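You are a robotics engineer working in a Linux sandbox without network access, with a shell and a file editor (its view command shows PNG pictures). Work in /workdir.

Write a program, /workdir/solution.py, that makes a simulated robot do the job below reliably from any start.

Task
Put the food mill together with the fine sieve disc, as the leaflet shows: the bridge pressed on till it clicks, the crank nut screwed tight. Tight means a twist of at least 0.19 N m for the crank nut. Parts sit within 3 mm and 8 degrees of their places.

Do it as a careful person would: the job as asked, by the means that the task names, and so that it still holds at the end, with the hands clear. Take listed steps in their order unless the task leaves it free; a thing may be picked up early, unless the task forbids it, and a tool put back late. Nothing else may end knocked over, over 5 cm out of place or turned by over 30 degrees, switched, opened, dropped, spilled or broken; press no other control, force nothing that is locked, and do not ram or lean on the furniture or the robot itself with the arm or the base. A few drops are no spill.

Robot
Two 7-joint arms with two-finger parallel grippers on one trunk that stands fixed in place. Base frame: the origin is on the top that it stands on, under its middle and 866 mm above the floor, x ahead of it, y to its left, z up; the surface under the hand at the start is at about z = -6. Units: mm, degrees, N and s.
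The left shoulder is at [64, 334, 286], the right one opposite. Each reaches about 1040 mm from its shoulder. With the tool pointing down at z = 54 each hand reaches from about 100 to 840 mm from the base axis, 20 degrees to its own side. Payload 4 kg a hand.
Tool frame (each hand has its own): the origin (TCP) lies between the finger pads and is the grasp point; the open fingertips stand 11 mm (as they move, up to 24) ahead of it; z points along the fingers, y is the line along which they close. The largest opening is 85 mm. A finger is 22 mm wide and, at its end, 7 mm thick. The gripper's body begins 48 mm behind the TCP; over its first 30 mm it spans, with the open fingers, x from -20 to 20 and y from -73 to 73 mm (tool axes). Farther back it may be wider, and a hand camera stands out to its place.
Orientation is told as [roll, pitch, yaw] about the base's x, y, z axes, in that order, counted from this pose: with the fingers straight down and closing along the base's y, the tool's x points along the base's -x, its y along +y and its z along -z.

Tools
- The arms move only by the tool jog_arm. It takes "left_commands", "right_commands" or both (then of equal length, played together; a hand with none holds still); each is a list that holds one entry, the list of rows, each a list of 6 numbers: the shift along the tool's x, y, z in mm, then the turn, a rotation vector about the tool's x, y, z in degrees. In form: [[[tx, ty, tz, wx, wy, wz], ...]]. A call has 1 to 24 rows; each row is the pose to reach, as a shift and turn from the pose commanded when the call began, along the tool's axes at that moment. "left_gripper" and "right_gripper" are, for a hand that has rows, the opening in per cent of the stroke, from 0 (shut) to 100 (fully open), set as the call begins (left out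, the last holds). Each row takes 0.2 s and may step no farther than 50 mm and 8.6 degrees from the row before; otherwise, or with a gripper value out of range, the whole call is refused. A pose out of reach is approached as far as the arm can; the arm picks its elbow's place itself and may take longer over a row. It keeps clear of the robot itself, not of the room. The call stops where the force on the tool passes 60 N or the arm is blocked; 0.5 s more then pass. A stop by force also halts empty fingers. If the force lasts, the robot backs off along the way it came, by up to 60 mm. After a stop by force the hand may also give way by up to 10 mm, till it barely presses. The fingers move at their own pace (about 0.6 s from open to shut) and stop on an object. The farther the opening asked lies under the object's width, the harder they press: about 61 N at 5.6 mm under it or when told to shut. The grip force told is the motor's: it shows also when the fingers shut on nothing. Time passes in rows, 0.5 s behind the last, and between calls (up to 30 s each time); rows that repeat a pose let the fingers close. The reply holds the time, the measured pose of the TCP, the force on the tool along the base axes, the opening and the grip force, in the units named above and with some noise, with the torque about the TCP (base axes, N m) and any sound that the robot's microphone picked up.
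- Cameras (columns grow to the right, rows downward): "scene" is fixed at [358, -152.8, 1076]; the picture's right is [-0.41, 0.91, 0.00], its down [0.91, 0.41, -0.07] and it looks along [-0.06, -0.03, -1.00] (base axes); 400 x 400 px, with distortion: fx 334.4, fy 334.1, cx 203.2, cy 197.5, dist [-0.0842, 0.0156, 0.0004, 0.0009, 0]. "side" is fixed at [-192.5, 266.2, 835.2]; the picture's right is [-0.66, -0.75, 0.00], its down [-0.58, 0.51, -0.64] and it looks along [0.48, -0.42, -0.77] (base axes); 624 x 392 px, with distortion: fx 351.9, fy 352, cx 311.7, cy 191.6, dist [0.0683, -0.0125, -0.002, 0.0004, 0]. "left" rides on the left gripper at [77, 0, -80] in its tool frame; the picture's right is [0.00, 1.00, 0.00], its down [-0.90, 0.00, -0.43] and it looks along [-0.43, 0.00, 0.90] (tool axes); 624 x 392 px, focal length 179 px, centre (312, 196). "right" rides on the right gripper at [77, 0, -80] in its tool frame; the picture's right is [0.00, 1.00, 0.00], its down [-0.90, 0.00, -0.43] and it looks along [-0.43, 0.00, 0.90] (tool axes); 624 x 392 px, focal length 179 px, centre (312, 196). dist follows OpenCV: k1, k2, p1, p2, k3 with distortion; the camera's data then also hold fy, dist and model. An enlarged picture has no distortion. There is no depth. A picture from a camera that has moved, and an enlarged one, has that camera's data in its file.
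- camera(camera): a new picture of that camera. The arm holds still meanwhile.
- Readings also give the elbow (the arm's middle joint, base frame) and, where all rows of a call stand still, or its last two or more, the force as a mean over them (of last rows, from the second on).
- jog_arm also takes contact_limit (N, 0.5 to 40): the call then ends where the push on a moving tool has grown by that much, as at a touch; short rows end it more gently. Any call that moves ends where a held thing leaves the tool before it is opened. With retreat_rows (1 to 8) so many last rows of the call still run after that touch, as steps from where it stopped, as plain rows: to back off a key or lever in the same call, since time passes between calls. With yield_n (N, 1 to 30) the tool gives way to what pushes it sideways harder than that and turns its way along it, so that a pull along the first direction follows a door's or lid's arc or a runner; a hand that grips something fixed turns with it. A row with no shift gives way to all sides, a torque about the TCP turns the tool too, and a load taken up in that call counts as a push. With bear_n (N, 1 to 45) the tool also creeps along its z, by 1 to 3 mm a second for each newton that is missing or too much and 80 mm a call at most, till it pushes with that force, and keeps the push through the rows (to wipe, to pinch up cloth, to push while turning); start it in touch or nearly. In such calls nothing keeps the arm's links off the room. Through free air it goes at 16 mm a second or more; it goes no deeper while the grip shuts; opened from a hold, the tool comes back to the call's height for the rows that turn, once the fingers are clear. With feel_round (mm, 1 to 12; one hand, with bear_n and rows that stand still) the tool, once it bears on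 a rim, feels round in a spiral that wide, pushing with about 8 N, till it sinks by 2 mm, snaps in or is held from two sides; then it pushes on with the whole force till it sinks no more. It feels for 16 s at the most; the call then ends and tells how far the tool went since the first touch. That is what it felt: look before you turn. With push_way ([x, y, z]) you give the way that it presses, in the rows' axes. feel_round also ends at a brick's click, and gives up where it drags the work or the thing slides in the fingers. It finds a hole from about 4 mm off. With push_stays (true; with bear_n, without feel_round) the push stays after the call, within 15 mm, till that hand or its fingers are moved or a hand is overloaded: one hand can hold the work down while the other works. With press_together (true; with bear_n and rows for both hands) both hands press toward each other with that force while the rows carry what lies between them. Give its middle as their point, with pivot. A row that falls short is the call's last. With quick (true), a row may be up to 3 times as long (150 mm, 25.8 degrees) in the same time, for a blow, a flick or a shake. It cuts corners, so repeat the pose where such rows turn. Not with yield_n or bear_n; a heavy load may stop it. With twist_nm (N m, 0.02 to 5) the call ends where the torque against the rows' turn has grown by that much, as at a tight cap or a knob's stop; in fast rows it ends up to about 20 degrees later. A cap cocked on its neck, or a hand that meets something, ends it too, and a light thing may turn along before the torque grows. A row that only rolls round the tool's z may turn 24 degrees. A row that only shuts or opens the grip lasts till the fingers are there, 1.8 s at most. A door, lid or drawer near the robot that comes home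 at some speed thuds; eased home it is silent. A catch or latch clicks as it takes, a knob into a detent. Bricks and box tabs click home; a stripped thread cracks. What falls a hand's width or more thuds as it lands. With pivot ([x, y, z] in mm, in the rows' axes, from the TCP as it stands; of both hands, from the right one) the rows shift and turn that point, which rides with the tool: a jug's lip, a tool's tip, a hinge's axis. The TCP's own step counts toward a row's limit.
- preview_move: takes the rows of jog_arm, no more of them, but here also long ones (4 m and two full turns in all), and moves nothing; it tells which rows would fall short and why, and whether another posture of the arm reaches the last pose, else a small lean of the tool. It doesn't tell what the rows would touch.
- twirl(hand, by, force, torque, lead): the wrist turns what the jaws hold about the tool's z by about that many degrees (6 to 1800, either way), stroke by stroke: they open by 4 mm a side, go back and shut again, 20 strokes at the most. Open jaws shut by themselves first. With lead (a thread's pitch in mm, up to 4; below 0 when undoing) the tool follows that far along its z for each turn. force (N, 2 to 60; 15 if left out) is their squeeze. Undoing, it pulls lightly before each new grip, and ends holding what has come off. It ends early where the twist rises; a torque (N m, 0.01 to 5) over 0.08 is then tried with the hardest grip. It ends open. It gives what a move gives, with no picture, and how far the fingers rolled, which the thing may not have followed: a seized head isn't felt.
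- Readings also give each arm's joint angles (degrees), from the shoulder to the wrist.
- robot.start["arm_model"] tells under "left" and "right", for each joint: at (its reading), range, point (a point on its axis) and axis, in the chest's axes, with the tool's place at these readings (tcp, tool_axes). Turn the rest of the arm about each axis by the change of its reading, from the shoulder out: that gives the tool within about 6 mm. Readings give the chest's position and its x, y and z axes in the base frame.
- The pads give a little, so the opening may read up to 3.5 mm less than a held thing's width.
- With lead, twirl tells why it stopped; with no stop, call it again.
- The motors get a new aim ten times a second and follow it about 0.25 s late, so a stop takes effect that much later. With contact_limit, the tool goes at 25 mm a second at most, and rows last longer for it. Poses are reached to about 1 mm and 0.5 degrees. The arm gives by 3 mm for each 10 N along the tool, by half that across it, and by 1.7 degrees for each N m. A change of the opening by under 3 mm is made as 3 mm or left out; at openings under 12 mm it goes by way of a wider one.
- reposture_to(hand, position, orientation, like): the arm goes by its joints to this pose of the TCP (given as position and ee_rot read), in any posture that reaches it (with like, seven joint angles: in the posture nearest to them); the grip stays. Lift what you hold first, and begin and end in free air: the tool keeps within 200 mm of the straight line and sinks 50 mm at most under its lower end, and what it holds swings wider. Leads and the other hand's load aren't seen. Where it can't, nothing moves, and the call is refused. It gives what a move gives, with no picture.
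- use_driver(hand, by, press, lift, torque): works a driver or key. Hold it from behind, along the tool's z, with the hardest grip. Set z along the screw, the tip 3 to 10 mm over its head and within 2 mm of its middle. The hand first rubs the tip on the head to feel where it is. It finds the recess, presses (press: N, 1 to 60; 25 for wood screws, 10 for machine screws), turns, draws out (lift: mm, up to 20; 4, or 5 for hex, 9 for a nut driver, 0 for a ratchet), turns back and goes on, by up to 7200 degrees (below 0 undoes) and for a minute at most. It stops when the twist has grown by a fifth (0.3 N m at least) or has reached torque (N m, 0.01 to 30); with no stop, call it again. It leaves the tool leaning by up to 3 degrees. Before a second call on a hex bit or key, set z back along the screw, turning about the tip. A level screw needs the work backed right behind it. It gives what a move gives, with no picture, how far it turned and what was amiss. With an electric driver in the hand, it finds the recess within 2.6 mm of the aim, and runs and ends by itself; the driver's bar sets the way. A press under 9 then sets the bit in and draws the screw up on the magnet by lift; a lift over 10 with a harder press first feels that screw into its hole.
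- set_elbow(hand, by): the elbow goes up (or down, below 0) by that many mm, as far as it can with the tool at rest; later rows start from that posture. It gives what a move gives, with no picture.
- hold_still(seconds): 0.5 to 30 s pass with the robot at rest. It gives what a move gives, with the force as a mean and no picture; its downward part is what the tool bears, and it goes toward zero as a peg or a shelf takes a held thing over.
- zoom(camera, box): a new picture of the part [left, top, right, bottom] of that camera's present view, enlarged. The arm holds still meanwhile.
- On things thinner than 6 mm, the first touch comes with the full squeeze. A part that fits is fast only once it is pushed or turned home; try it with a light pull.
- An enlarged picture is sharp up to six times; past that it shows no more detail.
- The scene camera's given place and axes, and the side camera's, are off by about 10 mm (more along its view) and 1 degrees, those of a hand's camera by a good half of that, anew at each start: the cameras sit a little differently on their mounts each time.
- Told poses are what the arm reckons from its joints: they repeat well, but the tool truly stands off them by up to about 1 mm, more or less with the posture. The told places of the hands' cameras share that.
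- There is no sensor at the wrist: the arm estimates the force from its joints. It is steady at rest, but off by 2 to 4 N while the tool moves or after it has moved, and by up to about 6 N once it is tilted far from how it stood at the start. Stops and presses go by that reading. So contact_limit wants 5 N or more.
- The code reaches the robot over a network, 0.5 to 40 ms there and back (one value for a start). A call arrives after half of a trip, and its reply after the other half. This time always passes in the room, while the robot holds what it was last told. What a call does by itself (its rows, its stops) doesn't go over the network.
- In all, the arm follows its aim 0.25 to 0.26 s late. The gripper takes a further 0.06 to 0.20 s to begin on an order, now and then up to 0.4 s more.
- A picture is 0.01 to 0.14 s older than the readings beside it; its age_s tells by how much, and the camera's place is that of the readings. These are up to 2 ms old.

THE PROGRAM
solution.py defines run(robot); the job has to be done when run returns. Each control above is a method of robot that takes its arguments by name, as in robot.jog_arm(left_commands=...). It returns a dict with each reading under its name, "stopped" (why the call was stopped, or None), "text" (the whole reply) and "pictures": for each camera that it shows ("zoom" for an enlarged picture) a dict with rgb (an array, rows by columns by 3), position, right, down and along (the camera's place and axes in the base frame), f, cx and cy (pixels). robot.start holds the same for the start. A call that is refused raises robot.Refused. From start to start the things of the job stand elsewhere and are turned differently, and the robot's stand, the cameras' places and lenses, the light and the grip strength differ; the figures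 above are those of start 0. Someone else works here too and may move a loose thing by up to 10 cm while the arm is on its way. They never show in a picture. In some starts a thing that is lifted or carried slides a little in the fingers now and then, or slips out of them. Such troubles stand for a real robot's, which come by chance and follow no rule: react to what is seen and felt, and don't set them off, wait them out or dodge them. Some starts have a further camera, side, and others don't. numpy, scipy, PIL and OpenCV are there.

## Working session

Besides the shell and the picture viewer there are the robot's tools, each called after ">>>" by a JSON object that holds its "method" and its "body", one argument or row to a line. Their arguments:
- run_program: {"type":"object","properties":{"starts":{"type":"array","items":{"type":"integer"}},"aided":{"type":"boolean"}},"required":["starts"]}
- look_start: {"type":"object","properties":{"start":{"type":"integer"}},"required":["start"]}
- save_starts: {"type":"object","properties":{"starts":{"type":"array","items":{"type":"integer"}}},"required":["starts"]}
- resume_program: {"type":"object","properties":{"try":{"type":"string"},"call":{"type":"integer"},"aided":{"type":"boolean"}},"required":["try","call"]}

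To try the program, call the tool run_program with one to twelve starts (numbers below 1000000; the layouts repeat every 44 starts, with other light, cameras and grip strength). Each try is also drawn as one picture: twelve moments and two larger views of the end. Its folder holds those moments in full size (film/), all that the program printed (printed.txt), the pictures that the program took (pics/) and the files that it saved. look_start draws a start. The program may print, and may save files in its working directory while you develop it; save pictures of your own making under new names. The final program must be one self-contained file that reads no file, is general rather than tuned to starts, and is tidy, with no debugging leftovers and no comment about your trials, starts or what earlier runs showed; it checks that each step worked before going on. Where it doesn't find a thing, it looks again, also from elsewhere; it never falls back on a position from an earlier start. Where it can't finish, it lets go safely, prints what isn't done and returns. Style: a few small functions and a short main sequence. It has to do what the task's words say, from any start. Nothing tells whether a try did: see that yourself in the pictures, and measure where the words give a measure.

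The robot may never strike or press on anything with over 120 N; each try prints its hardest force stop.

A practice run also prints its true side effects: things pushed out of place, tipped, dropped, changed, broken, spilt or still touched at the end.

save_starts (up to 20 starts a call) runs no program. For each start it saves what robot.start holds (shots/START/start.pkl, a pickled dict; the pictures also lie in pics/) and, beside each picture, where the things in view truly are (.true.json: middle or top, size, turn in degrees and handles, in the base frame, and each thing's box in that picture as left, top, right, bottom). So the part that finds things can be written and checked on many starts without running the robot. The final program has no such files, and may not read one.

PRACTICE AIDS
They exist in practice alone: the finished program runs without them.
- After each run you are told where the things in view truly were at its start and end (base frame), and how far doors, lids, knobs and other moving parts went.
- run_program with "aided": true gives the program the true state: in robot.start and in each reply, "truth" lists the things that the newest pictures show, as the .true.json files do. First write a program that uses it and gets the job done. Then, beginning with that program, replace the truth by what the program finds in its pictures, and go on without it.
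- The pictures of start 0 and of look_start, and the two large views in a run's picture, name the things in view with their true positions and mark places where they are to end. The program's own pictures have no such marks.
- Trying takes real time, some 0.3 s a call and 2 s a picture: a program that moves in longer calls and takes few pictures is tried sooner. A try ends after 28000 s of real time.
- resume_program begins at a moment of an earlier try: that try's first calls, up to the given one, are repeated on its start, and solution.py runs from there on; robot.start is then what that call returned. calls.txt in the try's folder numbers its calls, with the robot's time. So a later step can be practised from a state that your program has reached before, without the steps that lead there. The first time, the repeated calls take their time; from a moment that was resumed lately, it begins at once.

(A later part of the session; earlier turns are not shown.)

```bash
cd /workdir && sed -n 1,420p solution.py
```

```text
import re
from collections import namedtuple
from contextlib import suppress
from functools import cached_property, lru_cache, partial
from itertools import product

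import cv2
import numpy as np
from numpy.linalg import inv, norm
from scipy.ndimage import map_coordinates
from scipy.optimize import differential_evolution
from scipy.spatial import ConvexHull, cKDTree
from scipy.spatial.transform import Rotation

X, Y, Z = np.eye(3)


class Trouble(Exception):
    """A step did not come out as it should."""


class Lost(Trouble):
    """A thing is nowhere to be seen."""


# ---------------------------------------------------------------- poses (4 x 4, mm and degrees)

def pose(place=(0, 0, 0), axes=np.eye(3)):
    T = np.eye(4)
    T[:3, :3], T[:3, 3] = axes, place
    return T


def nudge(six):
    """The pose for a shift and a rotation vector, or a stack of them."""
    T = np.tile(np.eye(4), six.shape[:-1] + (1, 1))
    T[..., :3, :3], T[..., :3, 3] = Rotation.from_rotvec(six[..., 3:6], degrees=True).as_matrix(), six[..., :3]
    return T


def as_six(T):
    return np.r_[T[:3, 3], Rotation.from_matrix(T[:3, :3]).as_rotvec(degrees=True)]


def turn(axis, degrees):
    return nudge(np.r_[0, 0, 0, axis * degrees])


def apply(T, points):
    return points @ np.swapaxes(T[..., :3, :3], -1, -2) + T[..., None, :3, 3]


def unit(v):
    return v / (norm(v, axis=-1, keepdims=True) + 1e-12)


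def angle(a, b):
    return np.degrees(np.arccos(np.clip((unit(a) * unit(b)).sum(-1), -1, 1)))


def heading(T):
    return np.degrees(np.arctan2(T[1, 0], T[0, 0]))


def swing(a, b):
    """The shortest turn that takes direction a to direction b."""
    return turn(unit(np.cross(a, b) + 1e-9 * X), angle(a, b))


def raised(T, height):
    """The pose, or stack of poses, lifted to that height if it lies lower."""
    T = T.copy()
    T[..., 2, 3] = np.maximum(T[..., 2, 3], height)
    return T


def enlarged(percent):
    return np.eye(4) + np.multiply.outer(percent / 100, np.diag([1, 1, 1, 0]))


DOWN = turn(Y, 180)
YAWS = np.array([turn(Z, yaw) for yaw in range(0, 360, 15)])


# ---------------------------------------------------------------- shapes

class Shape:
    """Convex solids, lines drawn on them and plain screens; holds samples of the edges that a camera can see."""

    def __init__(self, solids, lines=(), screens=(), reds=(), scale=1.0, spacing=1.0):
        self.reds = scale * np.reshape(reds, (-1, 3))
        hulls = [ConvexHull(points * scale) for points in (*solids, *screens)]
        self.faces = [np.unique(hull.equations.round(5), axis=0) for hull in hulls]
        self.corners = np.vstack([hull.points for hull in hulls])
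        edges = [(a * scale, b * scale, facing, facing) for line, facing in lines for a, b in zip(line, line[1:])]
        for hull in hulls[:len(solids)]:
            normals = hull.equations[:, :3]
            edges += [(hull.points[corner[k - 1]], hull.points[corner[k - 2]], normals[i], normals[j])
                      for i, corner in enumerate(hull.simplices) for k, j in enumerate(hull.neighbors[i])
                      if j > i and normals[i] @ normals[j] < 0.9999]
        edges = np.array(edges, float)
        length = norm(edges[:, 1] - edges[:, 0], axis=1)
        run = np.arange(spacing / 2, length.sum(), spacing)
        i = np.searchsorted(length.cumsum(), run)
        self.ways, self.normals = unit(edges[i, 1] - edges[i, 0]), edges[i, 2:]
        self.points = edges[i, 1] - self.ways * (length.cumsum()[i] - run)[:, None]
        self.middle = (self.corners.min(0) + self.corners.max(0)) / 2
        self.radius = norm(self.corners - self.middle, axis=1).max()
        bend = (self.normals[:, 0] * self.normals[:, 1]).sum(1)
        self.sharp = (bend < 0.67) | (bend > 0.9999)

    def hides(self, points, eye):
        hidden = np.zeros(len(points), bool)
        for faces in self.faces:
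            here, there = (p @ faces[:, :3].T + faces[:, 3] + 0.1 for p in (points, eye))
            share = here / (here - there + 1e-12)
            hidden |= np.where(here > there, share, 0).max(1).clip(0) < np.where(here < there, share, 1).min(1).clip(max=1)
        return hidden

    def visible(self, eye):
        front = ((eye - self.points)[:, None] * self.normals).sum(-1) > 0
        shown = np.flatnonzero(front.any(1) & (self.sharp | ~front.all(1)))
        return shown[~self.hides(self.points[shown], eye)]

    def distance(self, points):
        return np.min([(points @ faces[:, :3].T + faces[:, 3]).max(-1) for faces in self.faces], axis=0)

    def rests(self, ups):
        """Its poses with each of these directions upward, the middle over the origin and the lowest point at height 0."""
        lying = [swing(up, Z) @ pose(-self.middle) for up in ups]
        return [pose(-apply(T, self.corners)[:, 2].min() * Z) @ T for T in lying]


def ring(radius, z, x=0, span=(0, 360), count=48):
    a = np.radians(np.linspace(*span, count + 1))
    return np.c_[x + radius * np.cos(a), radius * np.sin(a), z + 0 * a]


def lathe(*profile, **how):
    return np.vstack([ring(radius, z, **how) for radius, z in profile])


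def shell(*profile):
    return [lathe(*profile, span=(a, a + 15), count=1) for a in range(0, 360, 15)]


def box(xs, ys, zs):
    xs, ys = (v if isinstance(v, tuple) else (-v, v) for v in (xs, ys))
    return np.array([(x, y, z) for x in xs for y in ys for z in zs], float)


def mill_shapes(scale):
    """The parts as the leaflet draws them, each with z along the mill's axis."""
    blade = [ring(r, -9.2 + 27.2 * np.linspace(0, 1, 43) ** 1.5, span=(0, 210), count=42) for r in (12, 49)]
    vanes = [np.vstack([rim[[k, k + 3]] - drop * Z for rim in blade for drop in (0.3, 2.3)]) for k in range(0, 42, 3)]
    handle = apply(pose(-10 * Z) @ turn(X, 90), lathe((7.9, 98), (10.3, 150), (9, 170.5)))
    parts = {
        'pan': dict(
            solids=[box((78 * s, 103.7 * s), 11.9, (-3.9, 0)) for s in (1, -1)] + [handle]
            + [lathe((3, 0), (3, 9), (1.5, 12), x=x) for x in (94, -94)],
            lines=[(ring(83, 0, span=(a + 9, a + 171)), Z) for a in (0, 180)]
            + [(ring(r, z, count=96), Z) for r, z in ((79.9, 0), (54, -60), (46.8, -72))],
            screens=shell((80.6, 0), (83, 0), (54.6, -60), (57, -60)) + shell((54.6, -60), (57, -60), (54.6, -75), (57, -75)),
            reds=box(3, tuple(range(-160, -105, 10)), [-10])),
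        'disc': dict(
            solids=[lathe((53.2, 0.3), (53.2, 3), count=96), lathe((11, 3), (11, 16)), lathe((2.9, 16), (2.9, 29.3), (1.5, 32))]),
        'paddle': dict(
            solids=[lathe((12, 0), (12, 18)), lathe((7.5, 18), (7.5, 62), (5.8, 66)), box(3.5, 3.5, (66, 76.5)),
                    lathe((3, 76.5), (3, 85), (2, 86))],
            lines=[(np.vstack([blade[0][0], blade[1], blade[0][-1]]), facing) for facing in (Z, -Z)], screens=vanes),
        'bridge': dict(
            solids=[box(104, 12.9, (0.7, 6.05))] + [box((30 * s, 70.1 * s), 13.1, (5.6, 7.8)) for s in (1, -1)],
            lines=[(ring(r, z, x), facing) for r, x in ((8.2, 0), (3.7, 94), (3.7, -94)) for z, facing in ((6.05, Z), (0, -Z))],
            reds=box((-62, -50, -38, 38, 50, 62), 7, [7.8])),
        'crank': dict(
            solids=[box(11.5, 11.5, (0, 12)), box((11, 76), 8.5, (2.9, 8.9)), lathe((6.5, 8.9), (6.5, 17.5), x=64),
                    lathe((6.5, 16.2), (11, 20.6), (11, 41.3), (6.6, 45.8), x=64)],
            lines=[(box(3.75, 3.75, [z])[[0, 1, 3, 2, 0]], facing) for z, facing in ((12, Z), (0, -Z))],
            reds=ring(6, 31, x=64, count=12)),
        'nut': dict(
            solids=[lathe((11, 3.2), (13.8, 4.4), (13.8, 12.9), (12.6, 14)), lathe((11, 0), (11, 3.2))],
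            lines=[(ring(4.95, 14), Z), (ring(3.3, 14), Z), (ring(3.3, 0), -Z)], spacing=0.6)}
    return {name: Shape(**part, scale=scale) for name, part in parts.items()}


def fingertip(gap):
    """How far the fingertips stand ahead of the TCP at an opening."""
    return np.sqrt(57.8 ** 2 - (gap / 2 - 5.7) ** 2) - 33.6


@lru_cache(64)
def hand_shape(gap):
    """The gripper in the tool's frame; its lines are the edges of the finger pads."""
    tip, y = fingertip(gap), gap / 2
    heel = tip - 37.5
    lines = [np.array(line) for line in (
        [(11, y + 1.46, tip - 7), (11, y + 1.46, heel), (11, y + 6.57, heel), (11, y + 6.57, tip - 7)],
        [(11, y + 0.5, tip - 3.55), (11, y + 6, tip - 3.55)], [(-11, y, tip - 8), (-11, y, heel), (-11, y + 3, heel)])]
    finger = [box(11, (y, y + 7), (heel, tip)), box(7, (y, y + 14), (heel - 12, tip - 12)),
              np.vstack([box(19, (y + 1, y + 14), [heel]), box(19, (5, 20), [-80])]),
              np.vstack([box(17, (y + 8, y + 36), [heel - 8]), box(17, (45, 72), [-75])])]
    body = [box(20, 38, (-80, -48)), box((-52, 38), 38, (-145, -78)), box((38, 95), 14, (-125, -98)),
            box((-46, 80), 46, (-310, -135))]
    both = np.array([[1, 1, 1], [1, -1, 1]])
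    return Shape([], [(line * s, X) for line in lines for s in both], [f * s for f in finger for s in both] + body,
                 spacing=0.5)


# ---------------------------------------------------------------- seeing

def find_edges(rgb):
    """Edge points to a fraction of a pixel, and the direction across each."""
    picture = cv2.GaussianBlur(rgb.astype(np.float32), (0, 0), 1.1)
    light = cv2.GaussianBlur(picture.mean(2), (0, 0), 8)[..., None] + 25
    gx, gy = (cv2.Sobel(picture, -1, k, 1 - k) / light for k in (1, 0))
    xx, yy, xy = (gx * gx).sum(2), (gy * gy).sum(2), 2 * (gx * gy).sum(2)
    across, strength = np.arctan2(xy, xx - yy) / 2, 1000 * np.sqrt((xx + yy + np.hypot(xy, xx - yy)) / 2)
    dx, dy, faint = np.cos(across), np.sin(across), np.clip(4 * np.percentile(strength, 10), 80, 130)
    v, u = np.nonzero(cv2.Canny(np.int16(strength * dx), np.int16(strength * dy), faint, 1.8 * faint, L2gradient=True))
    dx, dy = dx[v, u], dy[v, u]
    before, on, after = (map_coordinates(strength, [v + k * dy, u + k * dx], order=1) for k in (-1, 0, 1))
    peak = np.clip((before - after) / (2 * (before - 2 * on + after) - 1e-6), -0.7, 0.7)
    return np.c_[u + peak * dx, v + peak * dy], across[v, u]


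class View:
    """A hand camera's picture, with its edges and the hand's pose."""

    def __init__(self, arm, picture):
        self.arm, self.gap, self.rgb = arm, arm.gap, picture['rgb']
        self.focal, self.middle = picture['f'], np.array([picture['cx'], picture['cy']]) - 0.5
        self.tool = told_camera(picture) @ inv(arm.told_mount)
        self.screens = [(shape, self.tool @ T) for shape, T in [(hand_shape(arm.gap), pose()), *arm.load]]
        self.last = np.array(self.rgb.shape[1::-1]) - 1
        self.edges, self.across = find_edges(self.rgb)
        u, v = np.round(self.edges).astype(int).clip(0, self.last).T
        blank = np.ones((8, *self.rgb.shape[:2]), np.uint8)
        blank[:, v, u] = np.cos(2 * self.across - np.arange(8)[:, None] * np.pi / 4) < 0.8
        self.apart = np.array([cv2.distanceTransform(b, cv2.DIST_L2, 3).clip(0, 60) for b in blank], np.float16)
        self.apart[:, [0, -1]] = self.apart[:, :, [0, -1]] = 20

    @property
    def camera(self):
        return self.tool @ self.arm.mount

    @cached_property
    def wood(self):
        """Where the table shows round a thing that lies on it: it is warmer in colour than the boards."""
        r, _, b = np.moveaxis(cv2.blur(self.rgb, (3, 3)) + 20.0, -1, 0)
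        return r / b > 0.65 * np.percentile(r / b, 75)

    def pixels(self, M, points):
        seen = apply(M, points)
        return seen[..., :2] / np.maximum(seen[..., 2:], 1) * self.focal + self.middle

    def ground(self, u, v, height):
        """The point at that height which a pixel shows."""
        ray = self.camera[:3, :3] @ np.r_[(u, v) - self.middle, self.focal]
        return self.camera[:3, 3] + ray * (height - self.camera[2, 3]) / ray[2]

    def outline(self, shape, T, others=()):
        """The shape's edge samples that show in this picture, their pixels and the direction across each."""
        M = inv(self.camera) @ T
        shown = shape.visible(inv(M)[:3, 3])
        for other, place in (*others, *self.screens):
            if other is not shape:
                shown = shown[~other.hides(apply(inv(place) @ T, shape.points[shown]), (inv(place) @ self.camera)[:3, 3])]
        points = shape.points[shown]
        spots = self.pixels(M, points)
        du, dv = (self.pixels(M, points + 0.1 * shape.ways[shown]) - spots).T
        inside = self.frames(apply(T, points))
        return points[inside], spots[inside], np.arctan2(du, -dv)[inside]

    def nearness(self, poses, points, across, soft=3.0):
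        """For each pose, how close the samples come to edges that run their way (0 to 1)."""
        u, v = np.moveaxis((self.pixels(inv(self.camera) @ poses, points) + 0.5).astype(int), -1, 0)
        apart = self.apart[np.round(across * 8 / np.pi).astype(int) % 8, v.clip(0, self.last[1]), u.clip(0, self.last[0])]
        return (1 / (1 + apart.astype(np.float32) / soft)).sum(-1) / max(len(points), 1)

    def misses(self, spots, across, within):
        """How far across each sample its edge lies, in pixels; infinite where there is none within reach."""
        def key(where, way):
            return np.c_[where, 1.6 * within * np.cos(2 * way), 1.6 * within * np.sin(2 * way)]
        far, i = cKDTree(key(self.edges, self.across)).query(key(spots, across), distance_upper_bound=within)
        du, dv = (self.edges[i % len(self.edges)] - spots).T
        return np.where(np.isfinite(far), du * np.cos(across) + dv * np.sin(across), np.inf)

    def frames(self, points):
        spots = self.pixels(inv(self.camera), points)
        return ((spots > 2) & (spots < self.last - 2)).all(-1)

    def sample(self, image, points):
        u, v = np.moveaxis(self.pixels(inv(self.camera), points).round().clip(0, self.last).astype(int), -1, 0)
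        return image[v, u]


def told_camera(picture):
    axes = np.array([picture['right'], picture['down'], picture['along']]).T
    return pose(picture['position'], Rotation.from_matrix(axes).as_matrix())


def thin(outline, count):
    points, _, across = outline
    keep = np.linspace(0, len(points), min(count, len(points)), endpoint=False).astype(int)
    return points[keep], across[keep]


def snap(sights, place, leeway, reaches=(6, 4, 3, 3, 2, 2)):
    """Least squares on the edges. sights: (view, shape, others); place(x, view): the pose; leeway: how free x is."""
    x = np.zeros(len(leeway))
    for within in reaches:
        normal, pull = np.diag(1 / np.square(leeway)), -x / np.square(leeway)
        for view, shape, others in sights:
            points, spots, across = view.outline(shape, place(x, view), others)
            miss = view.misses(spots, across, within)
            weight = min(1, 150 / max(len(miss), 1)) / (1 + (3 * miss / within) ** 2) ** 2
            moved = np.array([inv(view.camera) @ place(x + dx, view) for dx in 1e-3 * np.eye(len(x))])
            slope = ((view.pixels(moved, points) - spots) * np.c_[np.cos(across), np.sin(across)]).sum(-1) / 1e-3
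            normal, pull = normal + (slope * weight) @ slope.T, pull + slope @ (weight * miss.clip(-99, 99))
        x = x + np.linalg.solve(normal, pull)
    return x


def solve(sights, place, spread):
    """Searches the spread for the x that brings the shapes nearest to the edges, and snaps them on."""
    spread = np.array(spread)
    samples = [(view, *thin(view.outline(shape, place(0 * spread, view), others), 110)) for view, shape, others in sights]
    rough = differential_evolution(lambda x: -sum(view.nearness(place(x.T, view), *sample) for view, *sample in samples),
                                   np.c_[-spread, spread], maxiter=15 * len(spread), popsize=30, strategy='randtobest1bin', seed=0,
                                   tol=0.003, recombination=0.95, polish=False, vectorized=True, updating='deferred').x
    return rough + snap(sights, lambda x, view: place(rough + x, view), spread / 3)


def match(views, shape, T, others=()):
    """The share of the shape's outline that lies on edges in the pictures, each of which may be a little off."""
    hits, least = [], 0
    for view in views:
        seen = pose(snap([(view, shape, others)], lambda x, _: pose(x) @ T, [0.3] * 3, (4, 3))) @ T
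        slack = max(1.5, 0.45 * view.focal / norm((T - view.camera)[:3, 3]))
        hits += list(abs(view.misses(*view.outline(shape, seen, others)[1:], slack + 1)) < slack)
        least += max(0.4 * len(view.outline(shape, seen)[0]), 40)
    return sum(hits) / max(len(hits), least)


def redness(view):
    r, g, b = np.moveaxis(view.rgb.astype(np.float32), -1, 0)
    return np.clip(4 * (r - 2 * g + np.minimum(b, g)) / (r + 15) - 1, 0, 1)


def blackness(view, places, T=pose(), ranks=(5, 20)):
    """How much darker than its surroundings a nut that is turned like T looks at each place."""
    light = np.log(cv2.GaussianBlur(2.0 * view.rgb.max(2) - view.rgb.min(2), (0, 0), 1) + 20)
    inner, outer = (view.sample(light, places[..., None, :] + circle[1:])
                    for circle in (ring(7, 0, count=20) @ T[:3, :3].T, ring(21, 0, count=20)))
    return np.percentile(outer, ranks, axis=-1).mean(0) - np.percentile(inner, 60, axis=-1)


def count_holes(view, T, radius):
    """The number of dark dots on a disc, away from its hub."""
    x, y = np.mgrid[-1:1:256j, -1:1:256j]
    grey = view.sample(view.rgb.mean(2), apply(T, radius * np.dstack([x, y, 0 * x]) + 3 * Z))
    dark, band = cv2.GaussianBlur(grey, (0, 0), 7) - cv2.GaussianBlur(grey, (0, 0), 1.2), abs(np.hypot(x, y) - 0.6) < 0.32
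    areas = cv2.connectedComponentsWithStats(np.uint8(band & (dark > np.percentile(dark[band], 82))))[2][1:, -1]
    return (areas > 5).sum()


def fit(views, shape, T, spread, others=()):
    """The pose near T at which the shape fits the pictures best, and its match."""
    def place(x, view=None):
        return T @ pose(shape.middle) @ nudge(x) @ pose(-shape.middle)
    found = place(solve([(view, shape, others) for view in views], place, spread))
    return found, match(views, shape, found, others)


def track(views, shape, T, spread, others=()):
    """Fits the shape close to T, or three times as far off where that matches clearly better."""
    near, far = (fit(views, shape, T, np.multiply(spread, k), others) for k in (1, 3))
    return far if far[1] > near[1] + 0.05 + 0.2 * norm((far[0] - near[0])[:3, 3]) / shape.radius else near


def best_of(fits):
    return max(fits, key=lambda found: found[1])


def peaks(scores, apart):
    """Where a grid of scores is highest within that many cells, as indices, the highest first."""
    rows, columns = np.nonzero(scores == cv2.dilate(scores, np.ones((2 * apart + 1,) * 2)))
    return sorted(zip(rows, columns), key=lambda cell: -scores[cell])


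def patch(middle, step):
    return middle + np.dstack(np.mgrid[-170:170:step, -170:170:step, :1])


def slide(view, layers, shape, T, shifts):
    """How well the shape's edges and red spots agree with a picture's layers after each shift."""
    points, across = thin(view.outline(shape, T), 50)
    which = np.r_[np.round(across * 8 / np.pi) % 8, [8] * len(shape.reds)].astype(int)
    seen, shifts = apply(inv(view.camera) @ T, np.r_[points, shape.reds]), shifts @ view.camera[:3, :3]
    x, y, z = (np.float32(seen[:, k]) + np.float32(shifts[..., k, None]) for k in range(3))
    u, v = (np.int32(side / z * view.focal + float(view.middle[k] + 0.5)).clip(0, view.last[k]) for k, side in enumerate((x, y)))
    return cv2.dilate(layers[which, v, u].mean(-1), None)


def scan(views, shape, rests, middle):
    """Slides the shape, lying each way, over a patch that the pictures show; gives the likeliest poses first."""
    shifts, found = patch(0, 3), []
    nears = [1 / (1 + (view.apart.astype(np.float32) / (1 + shape.radius / 90)) ** 2) for view in views]
    layers = [np.array([*(k - 0.75 * cv2.blur(k, (21, 21)) for k in near), redness(view)]) for view, near in zip(views, nears)]
    for rest, yaw in product(rests, range(0, 360, 8)):
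        T = pose(middle) @ turn(Z, yaw) @ rest
        scores = cv2.GaussianBlur(sum(slide(*pair, shape, T, shifts) for pair in zip(views, layers)), (3, 3), 0.4)
        found += [(scores[cell], pose(shifts[cell]) @ T) for cell in peaks(scores, 10)[:3]]
    return [T for _, T in sorted(found, key=lambda item: -item[0])]


def black_spots(views, middle):
    """The places in the pictures that may be the nut, and how black each is."""
    grid = patch(middle, 2.5)
    dark = np.median([blackness(view, grid) for view in views], axis=0)
```

```bash
cd /workdir && sed -n 420,880p solution.py
```

```text
    dark = np.median([blackness(view, grid) for view in views], axis=0)
    return [(grid[cell], dark[cell]) for cell in peaks(dark, 7) if dark[cell] > 0.2]


def gulf(poses, T, axes):
    """How far poses differ from T in place or in the last so many of their axes; a degree counts about like a mm."""
    return norm((poses - T) * np.r_[[0] * (3 - axes), [50] * axes, 1], axis=-2).max(-1)


def distinct(poses, count, axes=0):
    """The first few of the poses that differ from each other."""
    kept = []
    for T in poses:
        if len(kept) < count and all(gulf(other, T, axes) > 25 for other in kept):
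            kept.append(T)
    return kept


# ---------------------------------------------------------------- the arms

JOINT_LIMITS = np.array([175, 126, 175, 145, 175, 117, 175])
UPPER_ARM, FOREARM, WRIST_TO_TCP = 420.8, 314.4, 309.5
COLUMNS = np.array([[-60, 0], [0, 0], [60, 330], [60, -330]])
CLEAR_HEIGHT, LOOK_HEIGHT, PARK_HEIGHT, FREE_AHEAD, OPEN = 210, 310, 370, 370, 85
STANCES = np.vstack([turn(Z, way) @ turn(Y, lean) @ YAWS @ DOWN
                     for lean in (0, 15, 30) for way in range(0, 360, 45 if lean else 360)])


def zyz(R):
    return np.degrees([np.arctan2(R[..., 1, 2], R[..., 0, 2]), np.arccos(np.clip(R[..., 2, 2], -1, 1)),
                       np.arctan2(R[..., 2, 1], -R[..., 2, 0])])


def lean_of(tools):
    return angle(tools[..., :3, 2], -Z)


class Arm:
    def __init__(self, robot, side):
        self.robot, self.side, self.outward = robot, side, 1 if side == 'left' else -1
        self.shoulder = np.array([60, 330 * self.outward, 286.0])
        self.signs = np.array([-1, 1, 1, 1, 1, 1, 1] if side == 'left' else [1, 1, -1, 1, -1, 1, -1])
        self.berth = pose((320, 580 * self.outward, PARK_HEIGHT)) @ turn(Z, 180) @ DOWN
        self.other, self.load, self.missed, self.clicks, self.stays = None, [], [], 0, False
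        self.note(robot.start)
        self.lens = robot.start['pictures'][side]
        self.mount = self.told_mount = inv(self.tool) @ told_camera(self.lens)

    def note(self, reply):
        position, angles, self.gap, self.force, self.joints = (
            np.array(reply[f'{self.side}_{name}'])[()]
            for name in ('position', 'ee_rot', 'grip_width', 'contact_force', 'joint angles'))
        self.tool = pose(position, Rotation.from_euler('xyz', angles, degrees=True).as_matrix()) @ DOWN
        self.clicks += len(re.findall('heard.*(?:snap|click)', reply['text']))
        self.reply = reply
        if self.load and (self.gap < 0.5 or 'left the tool' in (reply['stopped'] or '')):
            self.load = []
            raise Trouble('it slipped out of the fingers')
        return reply['stopped']

    def jog(self, rows, gap=None, **how):
        how[self.side + '_commands'] = [np.array(rows, float).tolist()]
        if gap is not None:
            how[self.side + '_gripper'] = float(np.clip(100 * gap / OPEN, 0, 100))
        return self.note(self.robot.jog_arm(**how))

    def grip(self, gap):
        if abs(gap - self.gap) > 1:
            self.jog(np.zeros((3, 6)), gap)

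    def shut_on(self, T, width):
        """Slides the open fingers round a thing and shuts them on it."""
        if not self.is_at(T, 1):
            self.move(T, step=5, contact_limit=8)
        if not self.is_at(T, 2.5):
            raise Trouble('something is in the way of the fingers')
        self.grip(width + 3)
        self.grip(0)
        if abs(self.gap - width) > 3:
            raise Trouble('the fingers missed it')

    def move(self, T, step=30, **how):
        """Goes straight to a pose; tells why it stopped, if it did."""
        six = as_six(inv(self.tool) @ T)
        count = min(23, int(max(norm(six[:3]) / step, norm(six[3:]) / 8)) + 1)
        return self.jog([six * min(k / count, 1) for k in range(1, count + 2)], **how)

    def is_at(self, T, within=4):
        return norm(as_six(inv(self.tool) @ T)) < within

    def posture(self, tools):
        """For each tool pose, joint angles with the elbow up, and how awkward they are (infinite: out of reach)."""
        wrist = (tools[:, :3, 3] - WRIST_TO_TCP * tools[:, :3, 2] - self.shoulder)[:, None]
        reach, aside = norm(wrist, axis=-1, keepdims=True), unit(np.cross(Z, wrist))
        along = np.clip((UPPER_ARM ** 2 - FOREARM ** 2 + reach ** 2) / (2 * reach), 0, UPPER_ARM - 1)
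        swivel = np.radians(np.arange(-45, 46, 5))[:, None]
        elbow = along * unit(wrist) + np.sqrt(UPPER_ARM ** 2 - along ** 2) * (
            np.cos(swivel) * np.cross(unit(wrist), aside) + np.sin(swivel) * aside)
        hinge = unit(np.cross(elbow, wrist))
        upper, fore = (np.stack([np.cross(hinge, z), hinge, z], -1) for z in (unit(elbow), unit(wrist - elbow)))
        hand = np.swapaxes(fore, -1, -2) @ (tools @ turn(Z, 180))[:, None, :3, :3]
        joints = np.stack([*zyz(upper), angle(elbow, wrist - elbow), *zyz(hand)], -1) * self.signs
        spare = JOINT_LIMITS - abs(joints)
        cost = (swivel[:, 0] / 0.6) ** 2 + 6 * ((1 - spare / [40, 20, 40, 8, 40, 20, 40]).clip(0) ** 2).sum(-1)
        cost += 6 * (1 - joints[..., 5] / 20).clip(0) ** 2
        cost[(spare < [10, 5, 10, 3, 10, 4, 12]).any(-1) | (joints[..., 3] < 25) | (reach[..., 0] < 200)] = np.inf
        hand = apply(tools, np.array([[0, 0, -100], [55, 0, -130], [40, 0, -300]]))
        cost[(norm(hand[:, :, None, :2] - COLUMNS * (1, self.outward), axis=-1) < (140, 105, 105, 190)).any((1, 2))] = np.inf
        across = (-self.outward * tools[:, 1, 3] / 200).clip(0) ** 3
        far = (hand[..., 0].max(1) - FREE_AHEAD - 100).clip(0) / 40
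        missed = sum(30 * (gulf(tools, T, 3) < 40) for T in self.missed)
        return joints[np.arange(len(tools)), cost.argmin(1)], cost.min(1) + across + far ** 2 + missed

    def reposture(self, T):
        angles = Rotation.from_matrix((T @ DOWN)[:3, :3]).as_euler('xyz', degrees=True)
        self.note(self.robot.reposture_to(hand=self.side, position=T[:3, 3].tolist(), orientation=angles.tolist(),
                                          like=self.posture(T[None])[0][0].tolist()))

    def polar(self, T):
        """A tool pose as bearing, distance and height from the shoulder, the lean, and the roll from outward."""
        x, y, z = T[:3, 3] - self.shoulder
        bearing, lean = np.degrees(np.arctan2(y, x)), swing(-Z, T[:3, 2])
        return np.r_[bearing, np.hypot(x, y), z, as_six(lean)[3:], heading(turn(Z, -bearing) @ inv(lean) @ T)]

    def route(self, T):
        """Steps that swing round the shoulder to a pose, so that the wrist need not roll through its stop."""
        here, there = self.polar(self.tool), self.polar(T)
        change = there - here
        count = int(max(norm(change[:3] * (max(here[1], there[1]) / 57, 1, 1)) / 40,
                        (norm(change[3:6]) + abs(change[0] + change[6])) / 8)) + 1
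        steps = np.array([pose(self.shoulder + turn(Z, bearing)[:3, :3] @ (distance, 0, height))
                          @ nudge(np.r_[0, 0, 0, lean]) @ turn(Z, bearing + roll + 180) @ DOWN
                          for bearing, distance, height, *lean, roll in np.linspace(here, there, count + 1)[1:]])
        steps[:, 0, 3] = steps[:, 0, 3].clip(max=max(self.tool[0, 3], T[0, 3], FREE_AHEAD))
        return steps

    def sweep(self, T):
        for _ in range(5):
            steps = self.route(T)
            if self.jog([as_six(inv(self.tool) @ step) for step in steps[:21]]) or len(steps) <= 21:
                return

    def rise(self, height=CLEAR_HEIGHT):
        if self.tool[2, 3] < height - 5:
            self.move(raised(self.tool, height), step=20)

    def travel(self, T, within=4):
        """Rises clear of the things, crosses over and comes down to a pose; the other arm makes way first."""
        if T is not self.berth and not self.other.stays:
            self.other.park()
        self.rise()
        above = raised(T, CLEAR_HEIGHT)
        if np.isinf(self.posture(self.route(above))[1][2:]).any():
            self.sweep(self.berth)
        self.sweep(above)
        if not self.is_at(above, within) or abs(self.joints[0]) > 130:
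            self.sweep(self.berth)
            with suppress(self.robot.Refused):
                self.reposture(self.berth)
            self.sweep(above)
        if self.move(T, **{'contact_limit': 10} if T[2, 3] < CLEAR_HEIGHT else {}) or not self.is_at(T, within):
            self.missed.append(T)
            raise Trouble(f'the {self.side} hand did not get to its place')

    def park(self):
        if not self.is_at(self.berth):
            self.travel(self.berth)

    def photo(self, points, margin=10):
        """An enlarged picture that takes in the points, with a margin in mm."""
        seen, size = apply(inv(self.tool @ self.mount), points), np.array(self.lens['rgb'].shape[1::-1])
        low, high = ((seen[:, :2] + m) / seen[:, 2:].clip(1) * self.lens['f'] + size / 2 for m in (-margin, margin))
        low, high = low.min(0).clip(0, size), high.max(0).clip(0, size)
        half = size / 2 * max(*(high - low) / size, 1 / 6)
        middle = np.clip((low + high) / 2, half, size - half)
        frame = [int(round(k)) for k in (*middle - half, *middle + half)]
        return View(self, self.robot.zoom(camera=self.side, box=frame)['pictures']['zoom'])

    def stances(self, point):
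        """Poses from which the camera looks down on the point, and how awkward each is."""
        point = np.minimum(point, (FREE_AHEAD + 70, np.inf, np.inf))
        tools = raised(pose(point) @ STANCES @ pose((point[2] - LOOK_HEIGHT) * Z), LOOK_HEIGHT)
        joints, cost = self.posture(tools)
        beyond = ((tools @ self.mount)[:, 0, 3] - point[0] - 60).clip(0)
        return tools, cost + (lean_of(tools) / 15) ** 2 + abs(joints - self.joints)[:, 6] / 150 + beyond / 20

    def look(self, points, count=1):
        """Pictures of the points from above, each from another side."""
        (tools, cost), views = self.stances((points.min(0) + points.max(0)) / 2), []
        if np.isinf(cost.min()):
            raise Trouble('no posture gives that view')
        eyes = (tools @ self.mount)[:, :3, 3]
        for _ in range(count):
            self.travel(tools[cost.argmin()], 50)
            if not self.load:
                self.grip(OPEN)
            views.append(self.photo(points, 15))
            cost += 12 * (1 - norm(eyes - eyes[cost.argmin()], axis=1) / 230).clip(0)
        return views


# ---------------------------------------------------------------- finding the parts

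Part = namedtuple('Part', 'title round seat entry play ups grips')
Grip = namedtuple('Grip', 'point width depth turns dislike', defaults=[0])  # depth: how far the fingertips pass the point
VANE_GRIPS = [Grip(turn(Z, way)[:3, :3] @ (42, 0, z), 2, 10, turn(Z, way) @ turn(X, 90 + slope) @ YAWS[::12], 7)
              for way, z, slope in ((45, -7.8, 7), (105, -0.9, 11), (165, 8.4, 13))]
BRIDGE_GRIPS = [Grip((x, 0, 3), 26, 8, turn(X, skew) @ YAWS[::12], abs(x) / 6 + abs(skew))
                for x in (0, 55, -55) for skew in (0, 14, -14, 28, -28)]
HANDLE_GRIPS = [Grip((0, -130, -10), 19, 8, turn(Y, lean) @ YAWS[6::12]) for lean in (0, 25, -25)]
NUT_GRIPS = [Grip((0, 0, 8), 27, 5.5, YAWS), Grip((0, 0, 7), 14, 1.5, turn(X, 90)[None], 5)] + [
    Grip((0, 0, 8), width, 5.5, YAWS[::2] @ turn(X, way * skew), skew)
    for skew, width in ((22, 28), (44, 26.5), (66, 22)) for way in (1, -1)]
# seat: its height over the rim; entry: how far it slides to the seat; play: how far it may be turned there;
# ups: the ways up that it may lie
PARTS = {
    'pan': Part('pan', False, 0, 0, 0, [Z], HANDLE_GRIPS),
    'disc': Part('fine sieve disc', True, -72, 20, 360, [Z, X + Z], [Grip((0, 0, 10), 22, 5, YAWS)]),
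    'paddle': Part('paddle', False, -56, 16, 360, [Z, (3, 1, 9), (-3, 9, -1), (-7, -5, -5), (0, -9, -5), (7, -5, -5)],
                   [Grip((0, 0, 44), 15, 12, YAWS), *VANE_GRIPS]),
    'bridge': Part('bridge', False, 0.8, 30, 3, [Z, -Z], BRIDGE_GRIPS),
    'crank': Part('crank', False, 9.5, 20, 15, [Z, Y, -Y, (4, 0, -9)],
                  [Grip((0, 0, 6), 24, 5, YAWS[::12]), Grip((64, 0, 31), 22, 10, YAWS, 10)]),
    'nut': Part('crank nut', True, 27.2, 4, 360, [], NUT_GRIPS)}
BOARD, PAN_HEIGHT = 12, 100.3
SLIDING = [5, 5, 0.3, 0.05, 0.05, 4]  # the leeway of a fit for a thing that can only have slid on its support
PLACES = np.array([(x, y, 0) for y in (440, 220, 0, -220, -440) for x in (180, 380)])
EVERY_WAY = [np.array(way) for way in product((0, 1, -1), repeat=3)][1:]


class Scene:
    """The two arms, the mill's size, where its parts were last seen and which of them are fitted."""

    def __init__(self, robot):
        self.robot = robot
        self.arms = self.left, self.right = Arm(robot, 'left'), Arm(robot, 'right')
        self.left.other, self.right.other = self.right, self.left
        self.at, self.fitted, self.survey, self.focus = {}, [], [], np.array([350.0, 0, 0])
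        self.scale, self.table, self.views, self.blocked, self.past_snug = 0.96, 0, [], [], 0
        self.shapes, self.way_home = mill_shapes(self.scale), None

    def mill(self, without=None):
        return [(self.shapes[name], self.at[name]) for name in self.fitted if name != without]

    def record(self, name, T):
        """Notes a part's pose; what is fitted goes with the pan."""
        if name == 'pan':
            self.at.update({other: T @ inv(self.at['pan']) @ self.at[other] for other in self.fitted})
        self.at[name] = T

    def look(self, points, count=1):
        arm = min(self.arms, key=lambda a: a.stances(points.mean(0))[1].min() + 20 * len(a.load) + 2 * a.is_at(a.berth))
        return arm.look(points, count)

    def look_over(self, place, count=1):
        return self.look(ring(170, 0) + (*place[:2], 0), count)

    def rating(self, name, views, T):
        """The match of a part at a pose, weighed by whether it has the part's fine holes or its colour."""
        shape, likely = self.shapes[name], 1
        if name == 'disc':
            likely = max(count_holes(view, T, shape.radius) for view in views) > 130
        elif name == 'nut':
            black = max(blackness(view, T[:3] @ (*shape.middle, 1), T, [35]) for view in views)
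            likely = np.interp(black, (0, 0.45, 1), (0.7, 1, 1.1))
        elif len(shape.reds):
            red = max(view.sample(redness(view), apply(T, shape.reds)).mean() for view in views)
            likely = np.interp(red, (0.05, 0.3), (0.8, 0) if name == 'bridge' and T[2, 2] < 0 else (0.7, 1))
        return likely * match(views, shape, T, self.mill(name))

    def sightings(self, name, views, place, height=BOARD):
        """Likely poses of a part in pictures of a place, lying at about that height over the table, and their ratings."""
        part, shape, middle = PARTS[name], self.shapes[name], np.r_[place[:2], self.table + height + 13 * (name == 'pan')]
        if name == 'nut':
            return [(0.6 + min(dark, 0.7) / 3, pose(spot - shape.middle)) for spot, dark in black_spots(views, middle)]
        poses = distinct(scan(views, shape, shape.rests(np.array(part.ups)), middle), 15 * len(views) - 11, 2 - part.round)
        poses = [fit(views, shape, T, leeway(name, 8, 15, 12), self.mill(name))[0] for T in poses]
        return [(self.rating(name, views, T) * views[0].frames(apply(T, shape.points)).mean() ** 0.5, T) for T in poses]

    def likeliest(self, sightings, count=4):
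        ranked = sorted(sightings, key=lambda item: norm(item[1][:2, 3] - self.focus[:2]) / 8000 - item[0])
        return distinct([T for score, T in ranked if score > 0.5 and 0 < T[0, 3] < 600
                         and norm(T[:2, 3] - COLUMNS, axis=1).min() > 80], count)

    def guesses(self, name):
        """Where a part may be: where it was last seen, then in new pictures from several sides, from the last trouble out."""
        if name in self.at:
            yield self.at[name]
        else:
            surveyed = self.likeliest([found for shot in zip(self.survey, PLACES) for found in self.sightings(name, *shot)])
            yield from surveyed
            self.focus = surveyed[0][:3, 3] if surveyed else self.focus
        for place in [self.focus, *sorted(PLACES, key=lambda place: norm(place - self.focus))]:
            views = self.look_over(place, 3)
            by_mill = self.fitted and norm((place - self.at['pan'][:3, 3])[:2]) < 160
            for height in (BOARD / 2, PAN_HEIGHT * 0.3, PAN_HEIGHT)[:3 if by_mill else 1]:
                yield from self.likeliest(self.sightings(name, views, place, height), 3)

    def best_fit(self, views, name, T):
        """The pose of a part near T; the nut, which shows little from afar, is tried every way up."""
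        shape, middle = self.shapes[name], pose(self.shapes[name].middle)
        for aside, degrees in ((12, 22), (4, 22), (3, 6)):
            ups = EVERY_WAY if name == 'nut' and degrees > 20 else [Z]
            T, _ = best_of(fit(views, shape, T @ middle @ swing(Z, up) @ inv(middle), leeway(name, aside, aside + 2, degrees),
                               self.mill(name)) for up in ups)
        return T

    def measure(self, name, guess):
        """Looks at a guessed pose from several sides and notes the true one; tells whether the part is there."""
        views = self.look(apply(guess, self.shapes[name].corners), 3 if name == 'nut' else 2)
        T = self.best_fit(views, name, guess)
        if self.rating(name, views, T) < 0.55:
            return False
        self.record(name, T @ turn(Z, 90 - zyz(T)[2]) if PARTS[name].round else T)
        self.views = views
        return True

    def find(self, name):
        if not any(self.measure(name, guess) for guess in self.guesses(name)):
            raise Lost(f'the {PARTS[name].title} is nowhere to be seen')

    def find_pan(self):
        self.focus = self.at['pan'][:3, 3]
        self.find('pan')

    def still_there(self, arm, name):
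        """Refines a part's pose by one picture from where the hand is; false if that shows it is gone."""
        shape, T, others = self.shapes[name], self.at[name], self.mill(name)
        view = arm.photo(apply(T, shape.corners[shape.corners[:, 1] > -85]), 8)
        if name not in self.fitted and len(view.outline(shape, T, others)[0]) < 0.5 * len(view.outline(shape, T)[0]):
            return True
        T, score = track([view], shape, T, SLIDING, others)
        if score > 0.5:
            self.record(name, T)
        return score > 0.5

    def calibrate(self, arm, fingers, guess):
        """Fits the camera's mount, the pan's pose and, the first time, the mill's size; tells whether it is the pan."""
        pan, growth = self.shapes['pan'], 0.01 if self.fitted else 6
        views = arm.look(apply(guess, pan.corners), 3)

        def place(x, view):
            thing = inv(view.tool) @ guess @ nudge(x[..., 6:]) @ enlarged(x[..., 12]) if view in views else pose()
            return view.tool @ nudge(x) @ thing
        x = solve(fingers + [(view, pan, ()) for view in views], place, [1.5] * 6 + leeway('pan', 12, 25, 6) + [growth])
        if np.mean([match([view], pan, place(x, view)) for view in views]) < 0.65:
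            return False
        arm.mount, self.scale = inv(nudge(x)) @ arm.mount, self.scale * (1 + x[12] / 100)
        self.shapes, self.at['pan'], self.fitted = mill_shapes(self.scale), guess @ nudge(x[6:]), ['pan']
        self.table = self.at['pan'][2, 3] - PAN_HEIGHT * self.scale
        return True


def leeway(name, aside, up, degrees):
    tip = 0.05 if name == 'pan' else degrees
    return [aside, aside, up, tip, tip, degrees]


def sight_fingers(arm):
    """Takes the arm out of the way and corrects its camera's mount by pictures of its own fingers."""
    drawn_in = arm.shoulder + 300 * unit((arm.tool[:3, 3] - arm.shoulder) * (1, 1, 0))
    arm.move(raised(pose(drawn_in, arm.tool[:3, :3]), PARK_HEIGHT))
    arm.reposture(arm.berth)
    sights = []
    for gap in (10, 50, OPEN):
        arm.grip(gap)
        sights.append((arm.photo(apply(arm.tool, hand_shape(arm.gap).points), 14), hand_shape(arm.gap), ()))
    shifts = [nudge(solve(sights, lambda x, view: view.tool @ nudge(x), [far, far, 1.5 * far, 0.3, 0.3, 0.3])) for far in (12, 18, 24)]
    arm.mount = inv(max(shifts, key=lambda T: sum(match([view], hand, view.tool @ T) for view, hand, _ in sights))) @ arm.mount
    return sights


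def get_bearings(scene):
    fingers = [sight_fingers(arm) for arm in scene.arms]
    scene.survey = [scene.look_over(place) for place in PLACES]
    for guess in scene.guesses('pan'):
        if scene.calibrate(scene.right, fingers[1], guess) and scene.calibrate(scene.left, fingers[0], scene.at['pan']):
            return
    raise Lost('the pan is nowhere to be seen')


# ---------------------------------------------------------------- handling the parts

Plan = namedtuple('Plan', 'cost arm grip width goal where')
Limits = namedtuple('Limits', 'ease most dislike')  # how far the tool leans with ease and at the most; how poor a grip may be
SEAT, TABLE, ANYHOW, AIR = Limits(12, 33, 20), Limits(30, 58, 40), Limits(30, 58, 99), Limits(200, 100, 40)
MEETING = pose((FREE_AHEAD, 0, 280))  # where one hand gives a part to the other
# how far a grip may be off centre and short of its depth
SHORT_GRIPS = ((0, 0), (0, 2), (0, 4), (0, 7), (4, 2), (-4, 2), (4, 4), (-4, 4), (8, 2), (-8, 2))


def upright(place, degrees):
    return pose(place) @ turn(Z, degrees)


def at_knob(scene, degrees):
    """The left hand's pose round the knob of a crank with that heading; it comes from the side, camera down."""
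    knob = upright(scene.at['pan'][:3, 3], degrees) @ pose(np.multiply((66, 0, 38), scene.scale))
    return knob @ turn(Y, 65) @ DOWN @ turn(Z, 180) @ pose(-12 * Z)


def crank_heading(scene):
    """Where the crank should point for the left hand to hold it: as nearly to the left as that arm finds easy."""
    return min(range(45, 91, 5), key=lambda degrees: effort(scene.left, at_knob(scene, degrees)[None], AIR)[0] - degrees / 30)


def seats(scene, name):
    """The poses in which a part sits right, going by the parts that are fitted."""
    pan, s = scene.at['pan'], scene.scale
    axis = scene.at['paddle'] @ pose(76 * s * Z) if 'bridge' in scene.fitted else pan
    place = (*axis[:2, 3], pan[2, 3] + PARTS[name].seat * s)
    if name == 'paddle':
        return upright(place, crank_heading(scene) - 90)[None]
    if name == 'crank':
        return upright(place, heading(scene.at['paddle']) + 90)[None]
    return upright(place, heading(pan)) @ YAWS[::12 if name == 'bridge' else 3]


def is_seated(scene, name):
    errors = abs(np.array([as_six(inv(seat) @ scene.at[name]) for seat in seats(scene, name)]))
    return (errors < (4, 4, 7 if name == 'nut' else 3.5, 10, 10, PARTS[name].play)).all(1).any()


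def free_spot(scene, name):
    """A plain patch of the table near a part, to set it down on."""
    shape, here = scene.shapes[name], scene.focus.clip((280, -400, 0), (360, 400, 0))
    view, = scene.look_over(here)
    spots = np.mgrid[-80:81:8, -120:121:8, :1].reshape(3, -1).T + here + (scene.table + BOARD / 2) * Z
    room = view.sample(view.apart.min(0), spots).clip(max=shape.radius + 15) * view.frames(spots)
    crowded = norm((spots - scene.at['pan'][:3, 3])[:, :2], axis=1) < 160 + shape.radius
    crowded |= norm(spots[:, None, :2] - COLUMNS, axis=-1).min(1) < 260
    return spots[(room - 0.1 * norm((spots - here)[:, :2], axis=1) - 100 * crowded).argmax()]


def grips(scene, name, T, most, poorest):
    """The tool's poses in a part's frame that grip it at a pose, the widths there and how much each is disliked."""
    s, found, kinds = scene.scale, [], [grip for grip in PARTS[name].grips if grip.dislike < poorest]
    for grip, pitch, (aside, less) in product(kinds, np.arange(0, 360, 7.5), SHORT_GRIPS):
        reach = pose((aside, 0, max(grip.depth - less, 1.5) - fingertip(grip.width * s)))
        holds = pose(np.multiply(grip.point, s)) @ grip.turns @ turn(Y, pitch) @ DOWN @ reach
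        dislike = (abs(aside) + less) / 2 + grip.dislike
        found += [(hold, grip.width * s, dislike) for hold in holds[lean_of(T @ holds) < most]
                  if not any(alike(T @ hold, tried) for tried in scene.blocked)]
    return found


def alike(tool, other):
    return (abs((tool * other)[:3, 1:3].sum(0)) > 0.94).all() and norm((tool - other)[:3, 3]) < 20


def has_room(tool, gap, floor, things):
    """Whether the hand stays off the things, the top under it and whatever lies low round about."""
    hand = hand_shape(round(gap))
    corners = apply(tool, hand.corners)
    return (corners[:, 2] - floor > np.where(hand.corners[:, 2] > -85, 0.5, 40)).all() and all(
        hand.distance(apply(inv(tool) @ T, np.r_[shape.points[::3], shape.corners[::3]])).min() > 1
        and shape.distance(apply(inv(T), corners)).min() > 1 for shape, T in things)


def meets_board(scene, tool, width):
    """Whether an open finger would come down on a board instead of beside it."""
```

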